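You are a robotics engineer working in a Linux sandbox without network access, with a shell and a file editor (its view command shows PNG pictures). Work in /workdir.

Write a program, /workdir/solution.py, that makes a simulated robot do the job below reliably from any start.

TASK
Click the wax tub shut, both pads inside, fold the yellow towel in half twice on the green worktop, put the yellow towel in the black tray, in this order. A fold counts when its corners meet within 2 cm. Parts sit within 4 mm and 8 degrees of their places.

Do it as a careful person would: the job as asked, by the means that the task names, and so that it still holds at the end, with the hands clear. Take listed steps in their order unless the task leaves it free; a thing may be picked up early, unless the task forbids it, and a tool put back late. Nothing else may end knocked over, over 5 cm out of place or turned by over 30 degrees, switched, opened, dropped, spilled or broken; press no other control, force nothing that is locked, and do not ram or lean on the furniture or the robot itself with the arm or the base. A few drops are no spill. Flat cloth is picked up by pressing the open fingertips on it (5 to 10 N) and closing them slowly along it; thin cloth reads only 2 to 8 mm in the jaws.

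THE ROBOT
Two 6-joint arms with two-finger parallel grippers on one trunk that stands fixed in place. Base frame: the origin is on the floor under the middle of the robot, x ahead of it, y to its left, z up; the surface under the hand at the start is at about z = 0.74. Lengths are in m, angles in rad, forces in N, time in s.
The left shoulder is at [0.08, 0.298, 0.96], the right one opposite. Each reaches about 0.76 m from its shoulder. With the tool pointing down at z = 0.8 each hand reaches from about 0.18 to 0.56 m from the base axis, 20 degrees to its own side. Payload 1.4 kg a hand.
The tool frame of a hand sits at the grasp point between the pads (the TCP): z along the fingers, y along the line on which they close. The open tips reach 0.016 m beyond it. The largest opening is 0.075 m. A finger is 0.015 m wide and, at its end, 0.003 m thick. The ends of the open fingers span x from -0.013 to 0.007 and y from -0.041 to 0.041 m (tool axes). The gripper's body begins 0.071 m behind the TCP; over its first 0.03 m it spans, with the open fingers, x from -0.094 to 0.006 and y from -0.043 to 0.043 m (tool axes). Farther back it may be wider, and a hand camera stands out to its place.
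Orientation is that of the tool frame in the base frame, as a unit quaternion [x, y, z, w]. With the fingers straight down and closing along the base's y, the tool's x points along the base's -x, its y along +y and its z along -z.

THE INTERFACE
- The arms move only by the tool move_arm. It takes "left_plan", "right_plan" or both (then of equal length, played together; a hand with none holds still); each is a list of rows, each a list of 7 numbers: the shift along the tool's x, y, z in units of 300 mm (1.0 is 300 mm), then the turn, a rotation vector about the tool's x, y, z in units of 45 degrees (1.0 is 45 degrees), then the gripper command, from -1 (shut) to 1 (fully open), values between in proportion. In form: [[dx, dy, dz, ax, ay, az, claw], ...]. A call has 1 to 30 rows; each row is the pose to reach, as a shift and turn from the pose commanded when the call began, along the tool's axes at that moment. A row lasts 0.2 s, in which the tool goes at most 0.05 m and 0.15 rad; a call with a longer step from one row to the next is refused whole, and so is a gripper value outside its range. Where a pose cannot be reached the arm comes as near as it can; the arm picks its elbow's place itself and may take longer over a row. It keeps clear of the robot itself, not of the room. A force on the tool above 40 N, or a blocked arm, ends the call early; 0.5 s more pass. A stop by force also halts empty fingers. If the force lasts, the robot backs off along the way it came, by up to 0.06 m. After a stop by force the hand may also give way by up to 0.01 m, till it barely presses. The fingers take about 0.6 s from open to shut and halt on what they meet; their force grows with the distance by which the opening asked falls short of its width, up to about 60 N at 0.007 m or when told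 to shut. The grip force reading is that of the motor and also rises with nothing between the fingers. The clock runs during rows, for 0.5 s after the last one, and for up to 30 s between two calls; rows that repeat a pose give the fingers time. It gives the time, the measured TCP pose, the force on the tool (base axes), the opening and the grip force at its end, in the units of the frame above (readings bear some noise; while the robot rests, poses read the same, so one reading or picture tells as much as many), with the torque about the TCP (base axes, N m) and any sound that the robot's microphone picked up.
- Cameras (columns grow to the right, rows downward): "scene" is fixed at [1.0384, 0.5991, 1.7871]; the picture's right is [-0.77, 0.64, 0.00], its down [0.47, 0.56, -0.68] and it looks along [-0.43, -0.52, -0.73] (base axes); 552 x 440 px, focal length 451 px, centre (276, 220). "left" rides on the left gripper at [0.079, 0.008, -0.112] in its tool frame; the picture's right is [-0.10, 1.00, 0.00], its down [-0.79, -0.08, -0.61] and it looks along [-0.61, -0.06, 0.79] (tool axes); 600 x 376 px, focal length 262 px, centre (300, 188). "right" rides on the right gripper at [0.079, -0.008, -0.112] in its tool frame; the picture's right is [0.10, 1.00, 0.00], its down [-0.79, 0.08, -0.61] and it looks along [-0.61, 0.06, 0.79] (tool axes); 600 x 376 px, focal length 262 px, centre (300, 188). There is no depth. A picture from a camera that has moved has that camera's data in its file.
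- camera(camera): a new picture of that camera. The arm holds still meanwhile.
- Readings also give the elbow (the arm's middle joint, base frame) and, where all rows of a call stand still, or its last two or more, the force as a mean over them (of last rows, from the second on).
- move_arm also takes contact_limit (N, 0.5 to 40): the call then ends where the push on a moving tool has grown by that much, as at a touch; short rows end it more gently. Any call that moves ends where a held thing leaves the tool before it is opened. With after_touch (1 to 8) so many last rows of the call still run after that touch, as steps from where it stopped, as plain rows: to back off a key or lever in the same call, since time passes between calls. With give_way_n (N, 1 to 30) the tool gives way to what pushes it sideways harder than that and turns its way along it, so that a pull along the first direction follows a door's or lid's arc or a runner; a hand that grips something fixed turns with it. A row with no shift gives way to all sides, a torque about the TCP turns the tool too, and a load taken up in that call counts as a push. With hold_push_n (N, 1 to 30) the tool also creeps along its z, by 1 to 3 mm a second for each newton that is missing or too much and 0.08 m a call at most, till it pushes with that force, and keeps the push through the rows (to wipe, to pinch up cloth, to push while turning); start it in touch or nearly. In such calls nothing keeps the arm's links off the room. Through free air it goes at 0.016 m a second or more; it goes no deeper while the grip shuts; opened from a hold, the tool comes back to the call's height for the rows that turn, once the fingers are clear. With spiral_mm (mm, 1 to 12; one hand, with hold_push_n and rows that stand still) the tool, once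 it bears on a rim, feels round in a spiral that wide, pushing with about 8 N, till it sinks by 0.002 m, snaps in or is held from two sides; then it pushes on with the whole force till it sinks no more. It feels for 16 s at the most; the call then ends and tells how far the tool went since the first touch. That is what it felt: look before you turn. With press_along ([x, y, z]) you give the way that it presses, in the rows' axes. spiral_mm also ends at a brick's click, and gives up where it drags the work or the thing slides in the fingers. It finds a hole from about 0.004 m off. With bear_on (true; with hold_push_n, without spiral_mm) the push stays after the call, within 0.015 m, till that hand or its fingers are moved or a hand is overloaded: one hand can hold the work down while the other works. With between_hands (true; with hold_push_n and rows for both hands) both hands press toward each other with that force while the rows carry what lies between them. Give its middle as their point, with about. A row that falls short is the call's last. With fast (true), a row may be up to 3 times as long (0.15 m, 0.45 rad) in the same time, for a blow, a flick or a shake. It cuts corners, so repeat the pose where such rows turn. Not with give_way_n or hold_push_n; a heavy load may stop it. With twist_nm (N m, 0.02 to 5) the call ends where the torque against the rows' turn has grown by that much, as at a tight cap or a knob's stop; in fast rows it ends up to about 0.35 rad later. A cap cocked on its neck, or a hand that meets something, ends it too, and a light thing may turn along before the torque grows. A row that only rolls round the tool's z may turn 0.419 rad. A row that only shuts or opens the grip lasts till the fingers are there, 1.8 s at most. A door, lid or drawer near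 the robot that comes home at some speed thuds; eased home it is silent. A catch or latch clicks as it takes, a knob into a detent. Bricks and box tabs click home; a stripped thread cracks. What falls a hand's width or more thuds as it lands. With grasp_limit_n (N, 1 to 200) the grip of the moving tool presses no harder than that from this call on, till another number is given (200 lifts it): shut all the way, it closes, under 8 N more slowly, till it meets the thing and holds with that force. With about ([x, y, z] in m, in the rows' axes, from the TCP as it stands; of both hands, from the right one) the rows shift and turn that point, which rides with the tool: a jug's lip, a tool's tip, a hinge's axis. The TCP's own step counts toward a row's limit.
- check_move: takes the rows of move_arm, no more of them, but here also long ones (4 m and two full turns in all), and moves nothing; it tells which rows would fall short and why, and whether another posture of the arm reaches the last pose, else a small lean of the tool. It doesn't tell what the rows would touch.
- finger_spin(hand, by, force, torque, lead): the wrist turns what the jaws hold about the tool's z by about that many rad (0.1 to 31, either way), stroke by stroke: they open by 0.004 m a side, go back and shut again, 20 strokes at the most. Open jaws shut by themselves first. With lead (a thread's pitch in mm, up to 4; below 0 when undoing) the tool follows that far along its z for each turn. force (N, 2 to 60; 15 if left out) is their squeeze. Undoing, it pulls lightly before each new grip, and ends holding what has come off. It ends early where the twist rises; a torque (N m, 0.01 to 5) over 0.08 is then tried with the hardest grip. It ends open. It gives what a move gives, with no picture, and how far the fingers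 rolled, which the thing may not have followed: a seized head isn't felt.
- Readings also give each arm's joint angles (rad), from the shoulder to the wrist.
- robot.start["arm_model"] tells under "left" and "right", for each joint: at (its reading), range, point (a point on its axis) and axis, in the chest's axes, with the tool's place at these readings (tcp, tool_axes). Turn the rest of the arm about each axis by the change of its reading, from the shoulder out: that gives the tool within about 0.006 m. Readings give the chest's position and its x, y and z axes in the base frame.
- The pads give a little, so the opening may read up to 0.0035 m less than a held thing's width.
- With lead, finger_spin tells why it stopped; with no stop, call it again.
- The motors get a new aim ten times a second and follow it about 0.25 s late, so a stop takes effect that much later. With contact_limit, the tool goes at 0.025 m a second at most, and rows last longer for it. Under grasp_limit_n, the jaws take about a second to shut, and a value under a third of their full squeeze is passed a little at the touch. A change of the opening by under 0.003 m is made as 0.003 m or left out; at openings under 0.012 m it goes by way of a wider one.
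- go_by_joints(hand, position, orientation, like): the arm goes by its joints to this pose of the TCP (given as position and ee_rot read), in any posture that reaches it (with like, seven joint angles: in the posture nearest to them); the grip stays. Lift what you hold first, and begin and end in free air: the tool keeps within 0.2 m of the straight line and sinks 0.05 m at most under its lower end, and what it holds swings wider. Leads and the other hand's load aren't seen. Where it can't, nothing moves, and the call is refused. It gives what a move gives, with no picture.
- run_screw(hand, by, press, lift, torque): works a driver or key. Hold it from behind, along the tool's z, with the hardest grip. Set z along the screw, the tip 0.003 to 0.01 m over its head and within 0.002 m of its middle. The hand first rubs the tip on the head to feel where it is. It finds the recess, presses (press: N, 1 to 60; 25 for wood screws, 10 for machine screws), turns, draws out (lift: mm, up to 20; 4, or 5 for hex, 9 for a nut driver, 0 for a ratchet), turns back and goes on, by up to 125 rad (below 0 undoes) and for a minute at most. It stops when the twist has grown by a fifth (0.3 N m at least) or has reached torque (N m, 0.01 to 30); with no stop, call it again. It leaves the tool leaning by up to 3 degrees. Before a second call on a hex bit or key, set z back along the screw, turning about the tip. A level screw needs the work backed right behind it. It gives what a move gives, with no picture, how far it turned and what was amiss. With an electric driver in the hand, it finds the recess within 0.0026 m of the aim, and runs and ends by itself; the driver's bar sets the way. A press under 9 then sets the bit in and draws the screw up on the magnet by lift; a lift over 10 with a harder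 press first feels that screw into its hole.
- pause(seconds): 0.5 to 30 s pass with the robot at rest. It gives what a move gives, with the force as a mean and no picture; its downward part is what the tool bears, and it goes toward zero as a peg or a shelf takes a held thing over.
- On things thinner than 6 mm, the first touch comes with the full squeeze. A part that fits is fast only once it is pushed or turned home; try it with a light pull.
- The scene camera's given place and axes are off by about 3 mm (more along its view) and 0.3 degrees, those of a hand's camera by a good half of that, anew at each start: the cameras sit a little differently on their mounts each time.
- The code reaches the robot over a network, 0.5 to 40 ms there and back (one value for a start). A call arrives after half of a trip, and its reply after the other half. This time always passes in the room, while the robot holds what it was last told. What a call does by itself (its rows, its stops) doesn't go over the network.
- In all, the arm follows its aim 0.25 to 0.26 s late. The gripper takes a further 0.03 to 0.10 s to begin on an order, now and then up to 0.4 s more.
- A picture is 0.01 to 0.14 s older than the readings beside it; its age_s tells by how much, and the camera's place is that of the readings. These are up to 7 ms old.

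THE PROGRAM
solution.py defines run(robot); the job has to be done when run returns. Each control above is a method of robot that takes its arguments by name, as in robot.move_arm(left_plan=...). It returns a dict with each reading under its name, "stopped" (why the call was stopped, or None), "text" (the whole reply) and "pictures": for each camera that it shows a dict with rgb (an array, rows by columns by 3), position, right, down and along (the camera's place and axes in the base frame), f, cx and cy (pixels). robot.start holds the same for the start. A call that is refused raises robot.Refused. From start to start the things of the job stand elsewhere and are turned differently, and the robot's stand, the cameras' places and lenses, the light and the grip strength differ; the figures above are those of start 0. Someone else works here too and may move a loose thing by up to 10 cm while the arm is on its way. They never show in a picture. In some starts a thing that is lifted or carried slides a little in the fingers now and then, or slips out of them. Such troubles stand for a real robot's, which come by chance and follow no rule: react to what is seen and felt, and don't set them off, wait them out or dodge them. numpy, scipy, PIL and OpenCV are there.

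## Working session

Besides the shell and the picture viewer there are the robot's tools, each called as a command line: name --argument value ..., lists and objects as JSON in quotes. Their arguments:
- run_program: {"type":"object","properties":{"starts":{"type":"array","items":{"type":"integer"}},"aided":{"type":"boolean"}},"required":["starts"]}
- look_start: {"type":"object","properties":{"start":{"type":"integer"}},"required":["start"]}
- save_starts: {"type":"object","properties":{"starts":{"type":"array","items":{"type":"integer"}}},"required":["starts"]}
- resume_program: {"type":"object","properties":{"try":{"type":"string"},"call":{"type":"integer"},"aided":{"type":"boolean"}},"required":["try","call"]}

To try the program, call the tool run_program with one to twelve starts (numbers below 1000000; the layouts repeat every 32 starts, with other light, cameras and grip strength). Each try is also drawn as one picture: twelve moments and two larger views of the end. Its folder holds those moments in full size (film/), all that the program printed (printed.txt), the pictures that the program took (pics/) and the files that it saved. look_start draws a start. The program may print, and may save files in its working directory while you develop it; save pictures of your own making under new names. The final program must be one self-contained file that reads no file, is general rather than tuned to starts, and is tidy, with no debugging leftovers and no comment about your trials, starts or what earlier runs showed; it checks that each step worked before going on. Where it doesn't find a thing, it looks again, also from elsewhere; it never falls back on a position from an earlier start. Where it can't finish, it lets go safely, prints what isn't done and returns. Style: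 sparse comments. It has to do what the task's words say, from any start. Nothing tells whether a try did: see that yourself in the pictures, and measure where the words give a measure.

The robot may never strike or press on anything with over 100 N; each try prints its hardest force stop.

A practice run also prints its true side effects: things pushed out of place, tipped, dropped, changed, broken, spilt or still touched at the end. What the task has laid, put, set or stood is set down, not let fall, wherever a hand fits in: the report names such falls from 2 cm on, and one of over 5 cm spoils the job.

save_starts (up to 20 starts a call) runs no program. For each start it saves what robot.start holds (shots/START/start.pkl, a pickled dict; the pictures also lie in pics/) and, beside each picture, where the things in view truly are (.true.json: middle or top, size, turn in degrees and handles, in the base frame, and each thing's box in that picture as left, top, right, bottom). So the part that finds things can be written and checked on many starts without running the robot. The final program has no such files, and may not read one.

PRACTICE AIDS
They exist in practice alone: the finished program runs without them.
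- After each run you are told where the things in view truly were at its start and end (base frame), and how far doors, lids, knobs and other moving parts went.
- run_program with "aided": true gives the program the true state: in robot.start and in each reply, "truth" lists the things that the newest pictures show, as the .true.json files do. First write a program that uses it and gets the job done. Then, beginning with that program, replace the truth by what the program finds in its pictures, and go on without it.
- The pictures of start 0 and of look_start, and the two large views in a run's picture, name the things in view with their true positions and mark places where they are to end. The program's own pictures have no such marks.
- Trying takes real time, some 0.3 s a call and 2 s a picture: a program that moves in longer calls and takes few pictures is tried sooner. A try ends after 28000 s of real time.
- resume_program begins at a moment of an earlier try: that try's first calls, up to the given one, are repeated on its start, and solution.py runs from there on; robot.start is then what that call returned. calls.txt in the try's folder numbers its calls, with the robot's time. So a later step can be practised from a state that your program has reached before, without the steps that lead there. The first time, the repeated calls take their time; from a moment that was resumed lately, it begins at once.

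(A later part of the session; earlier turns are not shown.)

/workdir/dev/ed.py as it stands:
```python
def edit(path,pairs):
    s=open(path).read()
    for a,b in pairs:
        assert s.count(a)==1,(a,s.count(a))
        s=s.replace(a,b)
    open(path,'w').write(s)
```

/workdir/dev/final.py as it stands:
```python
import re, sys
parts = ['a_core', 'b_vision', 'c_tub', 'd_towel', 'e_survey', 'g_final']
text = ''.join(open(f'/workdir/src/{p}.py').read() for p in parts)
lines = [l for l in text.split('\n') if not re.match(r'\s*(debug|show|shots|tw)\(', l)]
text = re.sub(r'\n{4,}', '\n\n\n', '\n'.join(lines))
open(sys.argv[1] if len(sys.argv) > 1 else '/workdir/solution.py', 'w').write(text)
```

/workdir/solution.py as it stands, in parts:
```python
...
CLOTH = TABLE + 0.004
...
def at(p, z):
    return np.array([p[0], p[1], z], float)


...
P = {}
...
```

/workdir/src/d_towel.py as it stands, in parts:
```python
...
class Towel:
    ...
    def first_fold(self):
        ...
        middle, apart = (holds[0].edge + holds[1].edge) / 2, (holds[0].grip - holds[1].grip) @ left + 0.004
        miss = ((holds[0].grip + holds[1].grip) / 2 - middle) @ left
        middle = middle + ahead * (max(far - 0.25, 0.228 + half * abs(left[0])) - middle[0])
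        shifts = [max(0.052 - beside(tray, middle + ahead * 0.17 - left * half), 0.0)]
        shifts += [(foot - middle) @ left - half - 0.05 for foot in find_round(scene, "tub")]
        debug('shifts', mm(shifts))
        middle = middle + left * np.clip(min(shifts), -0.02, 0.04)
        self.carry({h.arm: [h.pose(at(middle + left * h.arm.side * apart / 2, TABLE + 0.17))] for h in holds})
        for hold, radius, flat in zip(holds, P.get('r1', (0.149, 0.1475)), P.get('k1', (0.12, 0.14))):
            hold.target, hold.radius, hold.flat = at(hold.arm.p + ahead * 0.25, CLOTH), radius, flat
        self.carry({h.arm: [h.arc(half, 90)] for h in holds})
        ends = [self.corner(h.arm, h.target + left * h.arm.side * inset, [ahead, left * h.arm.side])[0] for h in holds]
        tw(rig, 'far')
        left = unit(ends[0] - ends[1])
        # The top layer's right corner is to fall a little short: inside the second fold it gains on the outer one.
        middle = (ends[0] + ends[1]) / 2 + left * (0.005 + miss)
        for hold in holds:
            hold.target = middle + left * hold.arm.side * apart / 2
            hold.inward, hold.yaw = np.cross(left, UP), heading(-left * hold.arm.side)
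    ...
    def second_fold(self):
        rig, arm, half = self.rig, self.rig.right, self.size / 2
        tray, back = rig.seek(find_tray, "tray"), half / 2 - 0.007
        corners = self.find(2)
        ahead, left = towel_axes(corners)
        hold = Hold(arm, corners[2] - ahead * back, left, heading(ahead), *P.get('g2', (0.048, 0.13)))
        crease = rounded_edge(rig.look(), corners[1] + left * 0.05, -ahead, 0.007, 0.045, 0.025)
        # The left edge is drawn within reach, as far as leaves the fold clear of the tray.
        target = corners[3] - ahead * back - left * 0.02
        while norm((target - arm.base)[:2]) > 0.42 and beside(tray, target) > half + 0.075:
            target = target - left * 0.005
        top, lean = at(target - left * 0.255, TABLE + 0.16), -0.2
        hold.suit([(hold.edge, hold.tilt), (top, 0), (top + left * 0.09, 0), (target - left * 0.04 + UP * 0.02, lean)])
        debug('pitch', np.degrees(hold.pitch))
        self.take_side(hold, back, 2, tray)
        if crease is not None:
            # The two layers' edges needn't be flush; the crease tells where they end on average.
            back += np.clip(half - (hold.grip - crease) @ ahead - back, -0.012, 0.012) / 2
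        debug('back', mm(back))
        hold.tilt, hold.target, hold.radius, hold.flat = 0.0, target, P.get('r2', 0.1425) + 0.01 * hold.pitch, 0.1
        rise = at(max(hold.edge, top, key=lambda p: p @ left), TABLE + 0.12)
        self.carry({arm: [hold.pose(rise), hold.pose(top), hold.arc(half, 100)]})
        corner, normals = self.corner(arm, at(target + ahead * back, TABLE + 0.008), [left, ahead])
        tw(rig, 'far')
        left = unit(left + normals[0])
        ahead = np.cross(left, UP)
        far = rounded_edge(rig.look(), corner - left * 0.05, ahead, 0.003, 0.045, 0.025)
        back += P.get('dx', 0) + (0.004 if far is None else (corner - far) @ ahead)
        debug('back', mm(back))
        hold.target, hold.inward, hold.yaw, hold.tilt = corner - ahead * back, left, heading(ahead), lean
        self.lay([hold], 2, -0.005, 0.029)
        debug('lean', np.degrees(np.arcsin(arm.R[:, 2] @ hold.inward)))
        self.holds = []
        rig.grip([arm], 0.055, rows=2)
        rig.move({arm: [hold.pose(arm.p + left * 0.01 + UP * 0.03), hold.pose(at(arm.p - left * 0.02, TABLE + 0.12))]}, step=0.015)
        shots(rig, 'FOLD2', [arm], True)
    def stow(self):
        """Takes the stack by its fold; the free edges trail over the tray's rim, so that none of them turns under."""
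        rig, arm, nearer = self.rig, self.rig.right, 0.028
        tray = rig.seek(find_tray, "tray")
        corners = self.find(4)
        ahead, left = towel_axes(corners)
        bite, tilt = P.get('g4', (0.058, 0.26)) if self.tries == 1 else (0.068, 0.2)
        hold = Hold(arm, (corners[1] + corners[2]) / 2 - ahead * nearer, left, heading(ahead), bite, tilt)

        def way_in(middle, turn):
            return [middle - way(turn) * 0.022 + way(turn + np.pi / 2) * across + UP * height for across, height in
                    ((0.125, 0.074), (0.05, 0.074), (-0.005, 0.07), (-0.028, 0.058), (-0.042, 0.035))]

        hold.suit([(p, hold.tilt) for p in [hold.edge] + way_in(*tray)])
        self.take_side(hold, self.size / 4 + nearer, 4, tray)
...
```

```bash
cd /workdir && cp src/d_towel.py dev/d_towel_hooks.py && python3 - <<'E'
exec(open('dev/ed.py').read())
edit('src/d_towel.py',[
("""        for hold, radius, flat in zip(holds, P.get('r1', (0.149, 0.1475)), P.get('k1', (0.12, 0.14))):
            hold.target, hold.radius, hold.flat = at(hold.arm.p + ahead * 0.25, CLOTH), radius, flat
""","""        for hold, flat in zip(holds, (0.12, 0.14)):
            hold.target, hold.radius, hold.flat = at(hold.arm.p + ahead * 0.25, CLOTH), 0.1495, flat
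"""),
("*P.get('g2', (0.048, 0.13)))","0.042, 0.14)"),
("P.get('r2', 0.1425)","0.145"),
("back += P.get('dx', 0) + (0.004 if far is None else (corner - far) @ ahead)","back += 0.006 if far is None else 0.002 + (corner - far) @ ahead"),
("P.get('g4', (0.058, 0.26))","(0.058, 0.26)"),
])
E
grep -n "P\.get\|P\[" src/*.py; python3 dev/final.py && wc solution.py && sed -n 1,330p solution.py
```

```text
src/f_main.py:11:        if not P.get('notub'): tub.close(views)
 1369  8757 68061 solution.py
"""Put two wax pads in their tub, click its lid shut, fold the towel twice and lay it in the tray."""
from contextlib import suppress
from itertools import product

import cv2
import numpy as np
from scipy.optimize import least_squares
from scipy.spatial.transform import Rotation

TABLE = 0.74
CLOTH = TABLE + 0.004
UP = np.array([0.0, 0.0, 1.0])
OPEN = 0.075
TIP = np.array([0.002, 0.0, 0.016])
JOINTS = [0, 1, 3, 4, 5, 6]
# Per joint: the lag that friction causes, the play in the gears (rad) and the stiffness (N m / rad).
LAG = np.array([0.006, 0.022, 0.015, 0.011, 0.007, 0.009])
PLAY = np.array([0.0033, 0.0017, 0.0004, 0.0008, 0.0016, 0.0019])
STIFF = np.array([80.0, 80.0, 80.0, 40.0, 10.0, 10.0])
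CARRY = TABLE + 0.105
RIM = 0.064
TRAY, TRAY_RIM = 0.26, 0.04
GRIP_HEIGHT = {"pad": 0.007, "lid": 0.0045}
SQUEEZE = {"pad": 25, "lid": 45}
# By layers of cloth: what the jaws have to read at the first, the second and any later grip.
LEAST_WIDTHS = {1: (0.0018, 0.0018, 0.0014), 2: (0.005, 0.005, 0.004), 4: (0.0114, 0.0096, 0.0077)}
# Round things as cylinders: radius, bottom, top.
SHAPES = {
    "pad": [(0.0225, 0.001, 0.016)],
    "lid": [(0.030, 0.0, 0.015)],
    "tub": [(0.027, 0.0, 0.064), (0.029, 0.049, 0.051)],
    "mouth": [(0.0247, RIM, RIM)],
}
KINDS = ("pad", "lid", "tub")


class Trouble(Exception):
    """The job can't be finished."""


    """A step failed and is worth another try."""


def rot(v):
    return Rotation.from_rotvec(v).as_matrix()


def rotvec(R):
    return Rotation.from_matrix(R).as_rotvec()


def norm(v):
    return float(np.linalg.norm(v))


def unit(v):
    return np.asarray(v, float) / max(norm(v), 1e-9)


def at(p, z):
    return np.array([p[0], p[1], z], float)


def heading(v):
    return float(np.arctan2(v[1], v[0]))


def way(angle):
    return np.array([np.cos(angle), np.sin(angle), 0.0])


def facing(yaw, tilt=0.0, toward=None):
    """Fingers down, the camera looking along yaw; the fingers lean by tilt toward a heading."""
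    lean = np.cross(way(yaw if toward is None else toward), UP)
    return rot(lean * tilt) @ rot(UP * yaw) @ np.diag([-1.0, 1.0, -1.0])


class Arm:
    """Kinematics of one arm; offsets and shift take the motors' readings to the hand's true pose."""

    def __init__(self, name, start):
        model = start["arm_model"][name]
        chest = np.array(start["chest position"])
        self.name = name
        self.side = 1 if name == "left" else -1
        self.zero = np.array(model["at"])[JOINTS]
        self.low, self.high = np.array(model["range"])[JOINTS].T
        self.low[2] = 0.38
        self.points = np.array(model["point"])[JOINTS] + chest
        self.axes = np.array([unit(model["axis"][j]) for j in JOINTS])
        self.tcp = np.array(model["tcp"]) + chest
        self.frame = Rotation.from_matrix(np.array(model["tool_axes"]).T).as_matrix()
        self.base = at(self.points[0], 0)
        self.offsets, self.shift = np.zeros(6), np.zeros(3)
        self.opening = OPEN
        self.q = self.zero
        self.update(start)
        self.sent = self.motor

    def update(self, reply):
        q = np.array(reply[self.name + "_joint angles"])[JOINTS]
        p, _, J = self.chain(q)
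        self.motor = q + np.linalg.pinv(J[:3]) @ (reply[self.name + "_position"] - p)
        self.q = np.clip(self.q, self.motor - PLAY, self.motor + PLAY)
        self.width = reply[self.name + "_grip_width"]
        self.force = np.array(reply.get(self.name + "_mean force", reply[self.name + "_contact_force"]))

    @property
    def p(self):
        return self.fk(self.q)[0]

    @property
    def R(self):
        return self.fk(self.q)[1]

    def chain(self, q):
        """The TCP's pose as the robot reckons it, and its Jacobian."""
        R, t = np.eye(3), np.zeros(3)
        points, axes = np.zeros((6, 3)), np.zeros((6, 3))
        for i, turn in enumerate(rot(self.axes * (q - self.zero)[:, None])):
            points[i], axes[i] = R @ self.points[i] + t, R @ self.axes[i]
            t = t + R @ (self.points[i] - turn @ self.points[i])
            R = R @ turn
        p = R @ self.tcp + t
        return p, R @ self.frame, np.vstack([np.cross(axes, p - points).T, axes.T])

    def fk(self, q):
        """The true pose of the point between the fingertips, and its Jacobian."""
        p, R, J = self.chain(q + self.offsets)
        J[:3] += np.cross(J[3:].T, R @ TIP).T
        return p + R @ TIP + self.shift, R, J

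    def ik(self, p, R, q):
        weight = np.array([1, 1, 1, 0.3, 0.3, 0.3])
        for _ in range(40):
            now_p, now_R, J = self.fk(q)
            error = np.r_[p - now_p, rotvec(R @ now_R.T)] * weight
            if norm(error) < 2e-5:
                break
            J = J * weight[:, None]
            step = J.T @ np.linalg.solve(J @ J.T + 2e-5 * np.eye(6), error)
            q = np.clip(q + step * min(1, 0.3 / max(np.abs(step).max(), 1e-9)), self.low, self.high)
        return q, norm(error)

    def bend(self, p, R, margin=0.08):
        """The elbow's angle at a pose; 0 if the pose is out of reach."""
        q, error = self.ik(p, R, np.array([-self.bearing(p), 0.7, 1.4, 0.8, 1.57, 0.0]))
        return q[2] * (error < 3e-4 and np.all(q > self.low + margin) and np.all(q < self.high - margin))

    def leaning(self, p, R, toward):
        """Leans an orientation toward a heading till the arm gets to p without stretching."""
        for tilt in np.radians(np.arange(0, 37, 4)):
            leant = rot(np.cross(way(toward), UP) * tilt) @ R
            if self.bend(p, leant) > 0.8:
                break
        return leant

    def lag(self, q):
        """How far each joint trails its command; the shoulder's friction grows with its load."""
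        lag = LAG + PLAY
        lag[1] += 0.045 * (norm(self.chain(q)[0][:2] - self.base[:2]) - 0.4)
        return lag

    def bearing(self, p):
        return heading(np.asarray(p)[:2] - self.base[:2])


class Rig:
    """Moves the soft arms; commands lead each joint by its friction lag."""

    def __init__(self, robot):
        self.robot = robot
        self.left, self.right = Arm("left", robot.start), Arm("right", robot.start)
        self.arms = (self.left, self.right)
        self.scene_fix = np.zeros(6)
        self.reply = robot.start
        self.heard = ""

    def take(self, reply):
        self.reply = reply
        self.heard += reply["text"].lower()
        for arm in self.arms:
            arm.update(reply)

    def play(self, plans, **options):
        """plans: for each arm, rows of (joint angles, opening). Returns why it stopped early, if it did."""
        rows = {arm: [(arm.sent, arm.opening)] for arm in plans}
        for i in range(len(next(iter(plans.values())))):
            now = {arm: np.clip(plan[i][0], arm.low + 0.01, arm.high - 0.01) for arm, plan in plans.items()}
            ends = [(arm.chain(rows[arm][-1][0]), arm.chain(q)) for arm, q in now.items()]
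            parts = 1 + int(max(max(norm(a[0] - b[0]) / 0.045, norm(rotvec(a[1].T @ b[1])) / 0.14) for a, b in ends))
            for arm, q in now.items():
                rows[arm] += [(part, plans[arm][i][1]) for part in np.linspace(rows[arm][-1][0], q, parts + 1)[1:]]
        for first in range(1, len(next(iter(rows.values()))), 30):
            call = {}
            for arm in rows:
                p0, R0, _ = arm.chain(arm.sent)
                call[arm.name + "_plan"] = []
                for q, opening in rows[arm][first:first + 30]:
                    p, R, _ = arm.chain(q)
                    row = np.r_[R0.T @ (p - p0) / 0.3, rotvec(R0.T @ R) / (np.pi / 4), np.clip(2 * opening / OPEN - 1, -1, 1)]
                    call[arm.name + "_plan"].append(row.tolist())
            self.take(self.robot.move_arm(**call, **options))
            stop = self.reply["stopped"] or ("out of reach" if "out of reach" in self.reply["text"] else None)
            for arm in rows:
                arm.sent, arm.opening = rows[arm][first:first + 30][-1]
            if stop:
                for arm in rows:
                    arm.sent, arm.opening = arm.motor, rows[arm][first][1]
                return stop
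        return None

    def move(self, paths, step=0.03, hold=1, opening=None, **options):
        """paths: for each arm, the same number of (fingertip position, orientation) waypoints."""
        poses = {arm: [] for arm in paths}
        last = {arm: (arm.p, arm.R) for arm in paths}
        for i in range(len(next(iter(paths.values())))):
            turns = {arm: rotvec(last[arm][1].T @ paths[arm][i][1]) for arm in paths}
            parts = 1 + int(max(max(norm(paths[a][i][0] - last[a][0]) / step, norm(turns[a]) / min(0.13, 6 * step))
                                for a in paths))
            for arm in paths:
                p0, R0 = last[arm]
                for t in np.arange(1, parts + 1) / parts:
                    poses[arm].append((p0 + (paths[arm][i][0] - p0) * t, R0 @ rot(turns[arm] * t)))
                last[arm] = paths[arm][i]
        plans = {}
        for arm in paths:
            q, reached, lead, plan = arm.q, arm.q, np.zeros(6), []
            for p, R in poses[arm]:
                q, error = arm.ik(p, R, q)
                if error > 0.02:
                    raise Again("a place is out of reach")
                moved = np.abs(q - reached) > 0.003
                lead = np.where(moved, np.sign(q - reached), lead)
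                reached = np.where(moved, q, reached)
                plan.append((q + lead * arm.lag(q), arm.opening if opening is None else opening))
            plans[arm] = plan + plan[-1:] * hold
        return self.play(plans, **options)

    def creep(self, aims):
        """Eases the joints' commands over to these angles."""
        rows = 2 + int(max(np.max(np.abs(aim - arm.motor) - arm.lag(arm.q)) for arm, aim in aims.items()).clip(0) / 0.01)
        plans = {}
        for arm, aim in aims.items():
            taut = arm.motor + np.clip(aim - arm.motor, -0.7 * arm.lag(arm.q), 0.7 * arm.lag(arm.q))
            plans[arm] = [(q, arm.opening) for q in np.linspace(taut, aim, rows)]
        return self.play(plans)

    def settle(self, goals, across=0.001, height=0.002, tries=6):
        """Creeps up on fingertip positions: the shoulder sets the height, the wrist the rest; the elbow is too jerky."""
        last = {arm: np.zeros(6) for arm in goals}
        for _ in range(tries):
            aims = {}
            for arm, goal in goals.items():
                p, _, J = arm.fk(arm.q)
                error, step = goal - p, np.zeros(6)
                if abs(error[2]) > height:
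                    step[[1, 3, 4]] = np.linalg.lstsq(J[:3, [1, 3, 4]], error, rcond=0.02)[0]
                elif norm(error[:2]) > across:
                    step[3:5] = np.linalg.lstsq(J[:2, 3:5], error[:2], rcond=0.02)[0]
                step = np.clip(step, -0.08, 0.08) * (np.abs(step) > 0.002)
                if step.any():
                    fresh = arm.q + step + np.sign(step) * arm.lag(arm.q) * np.where(step * last[arm] < 0, 0.75, 0.9)
                    further = arm.sent + np.sign(step) * np.clip(np.abs(step), 0.0035, 0.012)
                    aims[arm] = np.where(step == 0, arm.motor, np.where(step * last[arm] > 0, further, fresh))
                last[arm] = step
            if not aims or self.creep(aims):
                break

    def allows(self, arm, poses):
        """Whether the arm gets to these poses, one after another, clear of the robot itself."""
        if not all(arm.bend(p, R) for p, R in poses):
            return False
        if min(p[0] for p, _ in poses) > 0.3:
            return True
        p0, R0, _ = arm.chain(arm.sent)
        q, rows = arm.q, []
        for p, R in poses:
            q = arm.ik(p - [0.008, 0, 0], R, q)[0]
            p, R, _ = arm.chain(q)
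            rows.append(np.r_[R0.T @ (p - p0) / 0.3, rotvec(R0.T @ R) / (np.pi / 4), 1].tolist())
        return "fall short" not in self.robot.check_move(**{arm.name + "_plan": rows})["text"]

    def bearing_on(self, arm, force):
        """Joint commands that make the fingertips push with this force where they stand."""
        give = arm.fk(arm.q)[2][:3].T @ force / STIFF
        return arm.motor + give + np.clip(give, -LAG, LAG)

    def grip(self, arms, opening, rows=3, **options):
        return self.play({arm: [(arm.motor, w) for w in np.linspace(arm.opening, opening, rows + 1)[1:]] + [(arm.motor, opening)]
                          for arm in arms}, **options)

    def park(self, arms, opening=None):
        """Takes the hands up and aside, out of the scene camera's way."""
        paths = {}
        for arm in arms:
            above = at(arm.p, max(arm.p[2], TABLE + 0.12))
            aside = np.array([0.29, arm.side * 0.38, 0.93])
            if norm(arm.p - aside) > 0.03:
                paths[arm] = [(above, arm.leaning(above, arm.R, arm.bearing(above))), (aside, facing(0))]
        if paths:
            self.move(paths, step=0.04, opening=opening)

    def slide(self, arm, p, R, shift, opening):
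        """Presses the fingertips on a thing and slides it along the worktop."""
        self.move({arm: [(p + shift / 2 + UP * 0.07, R), (p + UP * 0.03, R)]}, opening=opening)
        self.move({arm: [(p, R), (p + shift, R)]}, step=0.006)
        self.move({arm: [(p + shift + UP * 0.07, R)]})

    def look(self, arm=None):
        picture = self.robot.camera(camera=arm.name if arm else "scene")["pictures"]
        return View(picture[arm.name if arm else "scene"], arm, self.scene_fix)

    def seek(self, finder, name):
        """What finder makes of the scene camera's view or, failing that, of the hands' views from above."""
        for arm, y in ((None, 0), (None, 0), (self.right, -0.35), (self.right, -0.1), (self.left, 0.1)):
            self.park(self.arms)
            if arm:
                self.move({arm: [(np.array([0.28, y, 0.98]), facing(0))]}, step=0.04, hold=2)
            found = finder(self.look(arm))
            if found is not None:
                return found
        raise Trouble(f"the {name} can't be found")

def chroma(rgb):
    f = np.log(np.maximum(rgb, 0) + 8.0)
    return np.stack([f[..., 0] - f[..., 1], f[..., 2] - f[..., 1], f[..., 1]], -1)
```

```bash
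cd /workdir && sed -n 330,730p solution.py
```

```text
def is_colour(kind, tone):
    """tone: log red/green, log blue/green and log brightness, each less that of the worktop."""
    r, b, light = tone[..., 0], tone[..., 1], tone[..., 2]
    if kind == "green":
        return (np.abs(r) < 0.16) & (np.abs(b) < 0.14)
    if kind == "pad":
        return (r > 0.64) & (b < 0.05)
    if kind == "towel":
        return (r > 0.22) & (r < 0.64) & (b < -0.15) & (light > -0.7)
    if kind == "lid":
        return (r > 0.14) & (r < 0.5) & (b > 0.02) & (b < 0.35) & (light > -0.65)
    if kind == "white":
        return is_colour("lid", tone) & (light > 0.15)
    if kind == "tub":
        return (b - r > 0.42) & (b > 0.15)
    return (r > 0.1) & (r < 0.6) & (b > 0.03) & (light < -0.65)


class View:
    """One picture, with its camera's corrected pose."""

    def __init__(self, picture, arm=None, scene_fix=np.zeros(6)):
        self.rgb = picture["rgb"].astype(np.float32)
        self.f, self.centre = picture["f"], np.array([picture["cx"], picture["cy"]]) - 0.5
        self.arm = arm
        p = np.array(picture["position"], float)
        R = Rotation.from_matrix(np.c_[picture["right"], picture["down"], picture["along"]]).as_matrix()
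        if arm:
            hand_p, hand_R, _ = arm.chain(arm.motor)
            self.q, p, R = arm.q, hand_R.T @ (p - hand_p) - TIP, hand_R.T @ R
        self.mount = (p, R)
        self.aim(scene_fix)
        tone = chroma(cv2.GaussianBlur(self.rgb, (0, 0), 0.8))
        greenish = tone[(tone[..., 0] < -0.08) & (tone[..., 1] < -0.05) & (tone[..., 2] > 3.9)]
        self.green = np.median(greenish, 0) if len(greenish) > 300 else np.array([-0.3, -0.2, 4.8])
        self.tone = tone - self.green

    def aim(self, scene_fix):
        p, R = self.mount
        if self.arm:
            hand_p, hand_R, _ = self.arm.fk(self.q)
            self.p, self.R = hand_p + hand_R @ p, hand_R @ R
        else:
            self.p, self.R = p + scene_fix[:3], rot(scene_fix[3:]) @ R

    def pixel(self, points):
        d = (np.asarray(points) - self.p) @ self.R
        return self.centre + self.f * d[..., :2] / np.maximum(d[..., 2:], 1e-3)

    def ray(self, pixels):
        d = (np.asarray(pixels, float) - self.centre) / self.f
        return np.concatenate([d, np.ones_like(d[..., :1])], -1) @ self.R.T

    def place(self, pixels, z):
        d = self.ray(pixels)
        return self.p + d * (z - self.p[2]) / np.minimum(d[..., 2:], -1e-3)

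    def mask(self, kind):
        return is_colour(kind, self.tone).astype(np.uint8)

    def bare(self, shape):
        """The share of a shape in the picture that shows only worktop or towel."""
        tone = self.tone[shape > 0]
        return np.mean(is_colour("green", tone) | is_colour("towel", tone)) if len(tone) > 30 else 0.0

    def towel_mask(self):
        """Yellow patches within the arms' range; wood is redder and darker."""
        mask = cv2.morphologyEx(self.mask("towel"), cv2.MORPH_OPEN, np.ones((3, 3), np.uint8))
        count, labels, stats, middles = cv2.connectedComponentsWithStats(mask)
        keep = np.zeros(count, np.uint8)
        for i in range(1, count):
            if stats[i, cv2.CC_STAT_AREA] > 200:
                x, y, _ = self.place(middles[i], TABLE)
                r, b, light = np.median(self.tone[labels == i], 0)
                keep[i] = 0.1 < x < 0.8 and abs(y) < 0.65 and b < -0.27 and light > -0.25 and r < 0.58
        return keep[labels]

    def edges(self, pixels, normals, reach, accept):
        """The strongest colour step along each normal whose two sides pass accept(inner, outer)."""
        t = np.arange(-reach - 3, reach + 3.01, 0.5)
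        side = np.c_[-normals[:, 1], normals[:, 0]]
        profile = 0
        for k in (-1, 0, 1):
            uv = (pixels[:, None] + t[None, :, None] * normals[:, None] + k * side[:, None]).astype(np.float32)
            profile = profile + cv2.remap(self.rgb, uv[..., 0], uv[..., 1], cv2.INTER_LINEAR,
                                          borderMode=cv2.BORDER_REPLICATE) / 3
        m = np.arange(6, len(t) - 6)
        inner = (profile[:, m - 3] + profile[:, m - 4] + profile[:, m - 5]) / 3
        outer = (profile[:, m + 3] + profile[:, m + 4] + profile[:, m + 5]) / 3
        size = np.linalg.norm(outer - inner, axis=2) + 1e-6
        change = (outer - inner) / size[..., None]
        strength = ((profile[:, m + 1] - profile[:, m - 1]) * change).sum(2)
        strength *= accept(chroma(inner) - self.green, chroma(outer) - self.green)
        i, k = np.arange(len(pixels)), strength.argmax(1)
        around = profile[i[:, None], m[k][:, None] + np.arange(-4, 5)] - inner[i, k][:, None]
        share = np.clip((around * change[i, k][:, None]).sum(2) / size[i, k][:, None], 0, 1)
        found = pixels + (t[m[k]] + 0.5 * (4.5 - share.sum(1)))[:, None] * normals
        inside = np.all((found > 3) & (found < np.array(self.rgb.shape[1::-1]) - 4), axis=1)
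        return found, (strength[i, k] > 2) & inside

    def border(self, mask, accept, reach=2):
        """Sub-pixel points on a mask's outline, and their outward normals."""
        lines = [c[:, 0] for c in cv2.findContours(mask, cv2.RETR_EXTERNAL, cv2.CHAIN_APPROX_NONE)[0]]
        if not lines:
            return np.zeros((0, 2)), np.zeros((0, 2))
        along = np.vstack([np.roll(c, -3, 0) - np.roll(c, 3, 0) for c in lines]).astype(float)
        normals = np.c_[-along[:, 1], along[:, 0]] / np.maximum(np.linalg.norm(along, axis=1), 1e-6)[:, None]
        found, good = self.edges(np.vstack(lines).astype(float), normals, reach, accept)
        return found[good], normals[good]

    def outline(self, mask, inside, z):
        """Places at height z where a mask's patches meet the bare worktop, and their outward normals."""
        found, normals = self.border(mask, lambda a, b: inside(a) & is_colour("green", b))
        u, v = np.clip((found + 6 * normals).round().astype(int), 0, np.array(mask.shape[::-1]) - 1).T
        bare = is_colour("green", self.tone[v, u])
        found, normals = found[bare], normals[bare]
        places = self.place(found, z)
        out = np.cross(self.place(found + np.c_[-normals[:, 1], normals[:, 0]], z) - places, UP)
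        out *= np.sign((out * (self.place(found + normals, z) - places)).sum(1))[:, None]
        return places, out / np.maximum(np.linalg.norm(out, axis=1), 1e-9)[:, None]

    def towel_border(self, z=CLOTH):
        return self.outline(self.towel_mask(), lambda tone: is_colour("towel", tone), z)


def fit_line(points, normal, scale):
    """Robust line n . p = d through points, starting from a normal."""
    d = np.median(points @ normal)
    for width in (4, 3, 2, 1, 1):
        weight = 1 / (1 + ((points @ normal - d) / (scale * width)) ** 2) ** 2
        middle = np.average(points, 0, weight)
        spread = ((points - middle) * weight[:, None]).T @ (points - middle)
        best = np.linalg.eigh(spread[:2, :2])[1][:, 0]
        normal = at(best * np.sign(best @ normal[:2]), 0)
        d = middle @ normal
    return normal, d


def find_corner(border, guess, normals, span=0.07, slack=0.025):
    """The corner near guess whose two edges face along normals; also the edges' true normals."""
    places, out = border
    for _ in range(2):
        lines = []
        for n, other in (normals, normals[::-1]):
            offset = places - guess
            near = (out @ n > 0.85) & (np.abs(offset @ n) < slack) & (offset @ other < slack) & (offset @ other > -span)
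            if near.sum() < 6 or np.ptp(places[near] @ other) < 0.012:
                return None
            lines.append(fit_line(places[near], n, 0.001))
        normals = [line[0] for line in lines]
        if abs(normals[0] @ normals[1]) > 0.5:
            return None
        guess = at(np.linalg.solve(np.array(normals)[:, :2], [line[1] for line in lines]), places[0, 2])
        slack = 0.008
    return guess, normals


def edge_line(border, point, normal, half=0.06, slack=0.03):
    """The stretch of outline near a point that faces along normal: its point abreast of that one, and its normal."""
    places, out = border
    along = np.cross(UP, normal)
    for slack in (slack, 0.006):
        offset = places - point
        near = (out @ normal > 0.85) & (np.abs(offset @ normal) < slack) & (np.abs(offset @ along) < half)
        if near.sum() < 10 or np.ptp(places[near] @ along) < 0.015:
            return None
        found, d = fit_line(places[near], normal, 0.001)
        point = point + normal * (d - point @ found) / (normal @ found)
    return point, found


def rounded_edge(view, point, normal, radius, half, slack):
    """The outermost place, abreast of a point, of a rounded edge of the towel; its outline is where sight grazes it."""
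    found = edge_line(view.towel_border(TABLE + radius), at(point, TABLE + radius), normal, half, slack)
    if not found:
        return None
    sight = view.p - found[0]
    return found[0] - normal * radius * (np.hypot(sight @ normal, sight[2]) / sight[2] - 1)


def towel_corners(view, z=CLOTH):
    """Near left, near right, far right and far left corner."""
    border = view.towel_border(z)
    places = border[0]
    places = places[(places[:, 0] > 0.1) & (places[:, 0] < 1.0) & (np.abs(places[:, 1]) < 0.7)]
    if len(places) < 60:
        return None
    middle, size, angle = cv2.minAreaRect((places[:, :2] * 1000).astype(np.float32))
    box = np.c_[cv2.boxPoints((middle, size, angle)) / 1000, np.full(4, z)]
    yaw = (np.radians(angle) + np.pi / 4) % (np.pi / 2) - np.pi / 4
    ahead, left = way(yaw), way(yaw + np.pi / 2)
    corners = []
    for a, b in ((-ahead, left), (-ahead, -left), (ahead, -left), (ahead, left)):
        guess = box[np.argmax(box @ (a + b))]
        found = find_corner(border, guess, [a, b], span=0.12)
        corners.append(found[0] if found else guess)
    return np.array(corners)


def towel_axes(corners):
    left = unit(at(corners[0] + corners[3] - corners[1] - corners[2], 0))
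    return np.cross(left, UP), left


def worktop_edge(view):
    """The x of the worktop's near edge."""
    labels, stats = cv2.connectedComponentsWithStats(cv2.erode(view.mask("green"), np.ones((3, 3), np.uint8)))[1:3]
    v, u = np.nonzero(labels == 1 + np.argmax(stats[1:, cv2.CC_STAT_AREA]))
    return np.percentile(view.place(np.c_[u, v], TABLE)[:, 0], 0.3) - 0.005


def gaps(kind, foot, frame, origin, rays):
    """By how much each ray misses a round thing; zero on its silhouette."""
    o, d = (origin - foot) @ frame, rays @ frame
    slope = d[..., :2] / np.minimum(d[..., 2:], -1e-3)
    nearest = o[2] - (slope @ o[:2]) / np.maximum((slope ** 2).sum(-1), 1e-9)
    return np.min([np.linalg.norm(o[:2] + slope * (np.clip(nearest, low, high) - o[2])[..., None], axis=-1) - radius
                   for radius, low, high in SHAPES[kind]], axis=0)


def silhouette(view, kind, foot, frame=np.eye(3)):
    mask = np.zeros(view.rgb.shape[:2], np.uint8)
    ring = np.array([way(a) for a in np.linspace(0, 2 * np.pi, 48)])
    for radius, low, high in SHAPES[kind]:
        points = foot + np.vstack([ring * radius + UP * low, ring * radius + UP * high]) @ frame.T
        if np.all((points - view.p) @ view.R[:, 2] > 0.03):
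            cv2.fillConvexPoly(mask, cv2.convexHull((view.pixel(points) * 16).astype(np.int32)), 1, shift=4)
    return mask


def fit_round(view, kind, foot, frame=np.eye(3), height=1e-4, reach=8, close=False):
    """Fits a round thing's foot, whose height may be off by so much. Returns it and the share of its outline seen."""
    def accept(inner, outer):
        if kind == "mouth":
            return (outer[..., 1] - outer[..., 0] > 0.4) & (inner[..., 1] - inner[..., 0] < outer[..., 1] - outer[..., 0] - 0.15)
        ground = is_colour("green", outer) | is_colour("towel", outer)
        if kind == "tub" and not close:
            return ground & ~is_colour("green", inner) & ~is_colour("towel", inner) & ~is_colour("pad", inner)
        if kind != "tub" and close:
            ground = (~is_colour(kind, outer) | (outer[..., 2] < inner[..., 2] - 0.2)) & ~is_colour("dark", outer)
        return ground & is_colour(kind, inner)

    guess, share = foot, 0.0
    for reach in (reach, reach // 2, 2):
        mask = silhouette(view, kind, foot, frame)
        rays = view.ray(view.border(mask, accept, reach)[0])
        if len(rays) < 12:
            return foot, 0.0
        pixel = norm(foot - view.p) / view.f

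        def misfit(x):
            return np.r_[gaps(kind, x, frame, view.p, rays) / pixel, (x - guess) @ frame[:, 2] / height]

        fit = least_squares(misfit, foot, loss=robust(len(rays), reach / 4), x_scale=1e-3)
        foot = fit.x
        share = (np.abs(fit.fun[:-1]) < 1.2).sum() / (3.2 * np.sqrt(mask.sum()))
    return foot, share


def robust(count, scale):
    """Cauchy loss on the first count residuals, squares on the rest."""
    def loss(z):
        k = np.where(np.arange(len(z)) < count, 1 / scale ** 2, 1e-9)
        return np.array([np.log1p(k * z) / k, 1 / (1 + k * z), -k / (1 + k * z) ** 2])
    return loss


def find_round(view, kind):
    """The feet of all such things that stand in plain view, the clearest first."""
    mask = cv2.morphologyEx(view.mask("white" if kind == "lid" else kind), cv2.MORPH_OPEN, np.ones((2, 2), np.uint8))
    if kind == "tub":
        mask = cv2.morphologyEx(mask, cv2.MORPH_CLOSE, np.ones((5, 5), np.uint8))
    stats, middles = cv2.connectedComponentsWithStats(mask)[2:]
    found = []
    for i in 1 + np.flatnonzero(stats[1:, cv2.CC_STAT_AREA] > 15):
        foot = at(view.place(middles[i], TABLE + 0.6 * SHAPES[kind][0][2]), TABLE)
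        if not (0.1 < foot[0] < 1.0 and abs(foot[1]) < 0.75):
            continue
        area = silhouette(view, kind, foot).sum()
        if (0.06 if kind == "tub" else 0.25) * area < stats[i, cv2.CC_STAT_AREA] < 2.3 * area:
            foot, share = fit_round(view, kind, foot, reach=int(np.clip(0.35 * np.sqrt(area), 4, 24)))
            found.append((share, foot))
    feet = []
    for share, foot in sorted(found, key=lambda item: -item[0]):
        if share > 0.35 and all(norm(foot - other) > 0.035 for other in feet):
            feet.append(foot)
    return feet


def filling(view, tub):
    """The height of the topmost pad's face in the open tub (0 without one), and how well a level pad fits the view."""
    v, u = np.nonzero(silhouette(view, "mouth", tub))
    orange = view.mask("pad")[v, u] > 0
    fits = [(1 - orange.mean(), 0.0)]
    for z in np.arange(0.037, 0.071, 0.002):
        places = view.place(np.c_[u, v], tub[2] + z)[:, :2] - tub[:2]
        for shift in [np.zeros(2)] + [0.0017 * way(a)[:2] for a in np.arange(8) * np.pi / 4]:
            fits.append((np.mean((np.linalg.norm(places - shift, axis=1) < 0.0228) == orange), z))
    return max(fits)[::-1]


def calibrate(rig, views, corners):
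    """Fits the arms' joint offsets and the scene camera's pose so that all views agree. Returns each arm's agreeing sightings."""
    spread = np.array([0.007, 0.007, 0.009, 0.06, 0.03, 0.03, 0.0025, 0.0025, 0.0025])
    marks = [("corner", corner) for corner in corners]
    marks += [(kind, foot) for kind in KINDS for foot in find_round(views[0], kind)]
    prior = np.r_[spread, spread, [0.004] * 3, [0.006] * 3, np.full(2 * len(marks), 0.1)]
    upright = np.array([0.0, 0.25, 1.6, 1.3, 1.57, 0.0])

    def apply(x):
        for arm, part in zip(rig.arms, (x[:9], x[9:18])):
            arm.offsets = part[:6]
            arm.shift = part[6:] + arm.chain(upright)[0] - arm.chain(upright + part[:6])[0]
        rig.scene_fix = x[18:24]
        for view in views:
            view.aim(rig.scene_fix)
        return np.array([place for _, place in marks]) + np.c_[x[24:].reshape(-1, 2), np.zeros(len(marks))]

    def misfit(x):
        places = apply(x)
        return np.concatenate([(view.pixel(places[i]) - pixel) * weight for view, i, pixel, weight in seen] + [x / prior])

    x = np.zeros(len(prior))
    for slack in (0.06, 0.02, 0.012):
        places, seen = apply(x), []
        ahead, left = unit(places[3] - places[0]), unit(places[0] - places[1])
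        for view in views:
            border = view.towel_border()
            for i, normals in enumerate(([-ahead, left], [-ahead, -left], [ahead, -left], [ahead, left])):
                found = find_corner(border, places[i], normals, 0.06 + slack, slack)
                if found:
                    blur = np.hypot(0.5, 0.002 * view.f / norm(found[0] - view.p))
                    seen.append((view, i, view.pixel(found[0]), 1 / blur))
            for kind in KINDS if slack < 0.05 else ():
                for foot in find_round(view, kind):
                    seen += [(view, i, view.pixel(foot), 1.5) for i in range(4, len(marks))
                             if marks[i][0] == kind and norm(foot - places[i]) < slack]
        x = least_squares(misfit, x, loss=robust(2 * len(seen), slack * 150), x_scale=prior, max_nfev=15).x
    errors = np.linalg.norm(misfit(x)[:2 * len(seen)].reshape(-1, 2), axis=1)
    return [int(sum(view.arm is arm and error < 2.5 for (view, *_), error in zip(seen, errors))) for arm in rig.arms]


def peaks(values, width, count=3):
    """The places where values crowd, the densest first."""
    found = []
    while len(values) > 5 and len(found) < count:
        near = np.exp(-((values[:, None] - values) / width) ** 2)
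        found.append(np.average(values, weights=near[near.sum(1).argmax()]))
        values = values[np.abs(values - found[-1]) > 3 * width]
    return found


def find_tray(view):
    """The middle and the turn of the dark square that lies on the worktop; part of it may be hidden."""
    mask = cv2.morphologyEx(view.mask("dark"), cv2.MORPH_OPEN, np.ones((3, 3), np.uint8))
    if view.arm:
        # The hand's own fingers are as dark.
        height, width = mask.shape
        cv2.fillConvexPoly(mask, np.int32([[0, 1], [0.3, 0.35], [0.7, 0.35], [1, 1]] * np.array([width, height])), 0)
    places, out = view.outline(mask, lambda tone: tone[..., 2] < -0.5, TABLE)
    # On the sides that face away from the camera the outline is the rim's.
    sight = view.p - places
    places = places + sight * (TRAY_RIM / sight[:, 2] * ((sight * out).sum(1) < 0))[:, None]
    near = np.flatnonzero((places[:, 0] > 0.1) & (places[:, 0] < 0.85) & (places[:, 1] > -0.85) & (places[:, 1] < 0.1))
    near, options = near[::1 + len(near) // 500], []
    for turn in np.radians(np.arange(-44, 45)):
        axes = np.array([way(turn), way(turn + np.pi / 2)])
        spots, faces = places[near] @ axes.T, out[near] @ axes.T
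        guesses = np.where(np.abs(faces) > 0.85, spots - np.sign(faces) * TRAY / 2, np.inf)
        for middle in product(*(peaks(column[np.isfinite(column)], 0.006) for column in guesses.T)):
            fits = np.exp(-((guesses - middle) / 0.006) ** 2) * (np.abs(spots - middle)[:, ::-1] < TRAY / 2)
            if min(np.ptp(spots[fits[:, k] > 0.5, 1 - k]) if fits[:, k].max() > 0.5 else 0 for k in (0, 1)) > 0.08:
                options.append((fits.sum(0).prod(), at(middle @ axes, TABLE), turn))
    trays = [(middle, turn) for _, middle, turn in sorted(options, key=lambda option: -option[0])[:20] if middle[0] > 0.25]
    return next((tray for tray in trays if shows_tray(view, tray)), None)


def shows_tray(view, tray):
    """Whether the view bears out that the tray lies there: no worktop shows within it."""
    middle, turn = tray
    rim = np.array([middle + UP * 0.02 + way(turn + a) * TRAY * 0.62 for a in np.radians([45, 135, 225, 315])])
    inside = cv2.fillConvexPoly(np.zeros(view.rgb.shape[:2], np.uint8), view.pixel(rim).clip(-1e4, 1e4).astype(np.int32), 1) > 0
    return inside.any() and view.mask("green")[inside].mean() < 0.04


def beside(tray, p):
    """How far a place lies to the left of the tray."""
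    middle, turn = tray
    return (p - middle) @ way(turn + np.pi / 2) - TRAY / 2


def towel_extent(view, tray):
    """How far the towel reaches from the tray's middle: its least and greatest place, ahead and to the left."""
    middle, turn = tray
    v, u = np.nonzero(view.towel_mask())
    places = (view.place(np.c_[u, v], TABLE + 0.025) - middle) @ np.array([way(turn), way(turn + np.pi / 2)]).T
    places = places[np.abs(places).max(1) < TRAY + 0.05]
    return np.percentile(places, [1, 99], axis=0) if len(places) > 300 else np.full((2, 2), np.inf)
```

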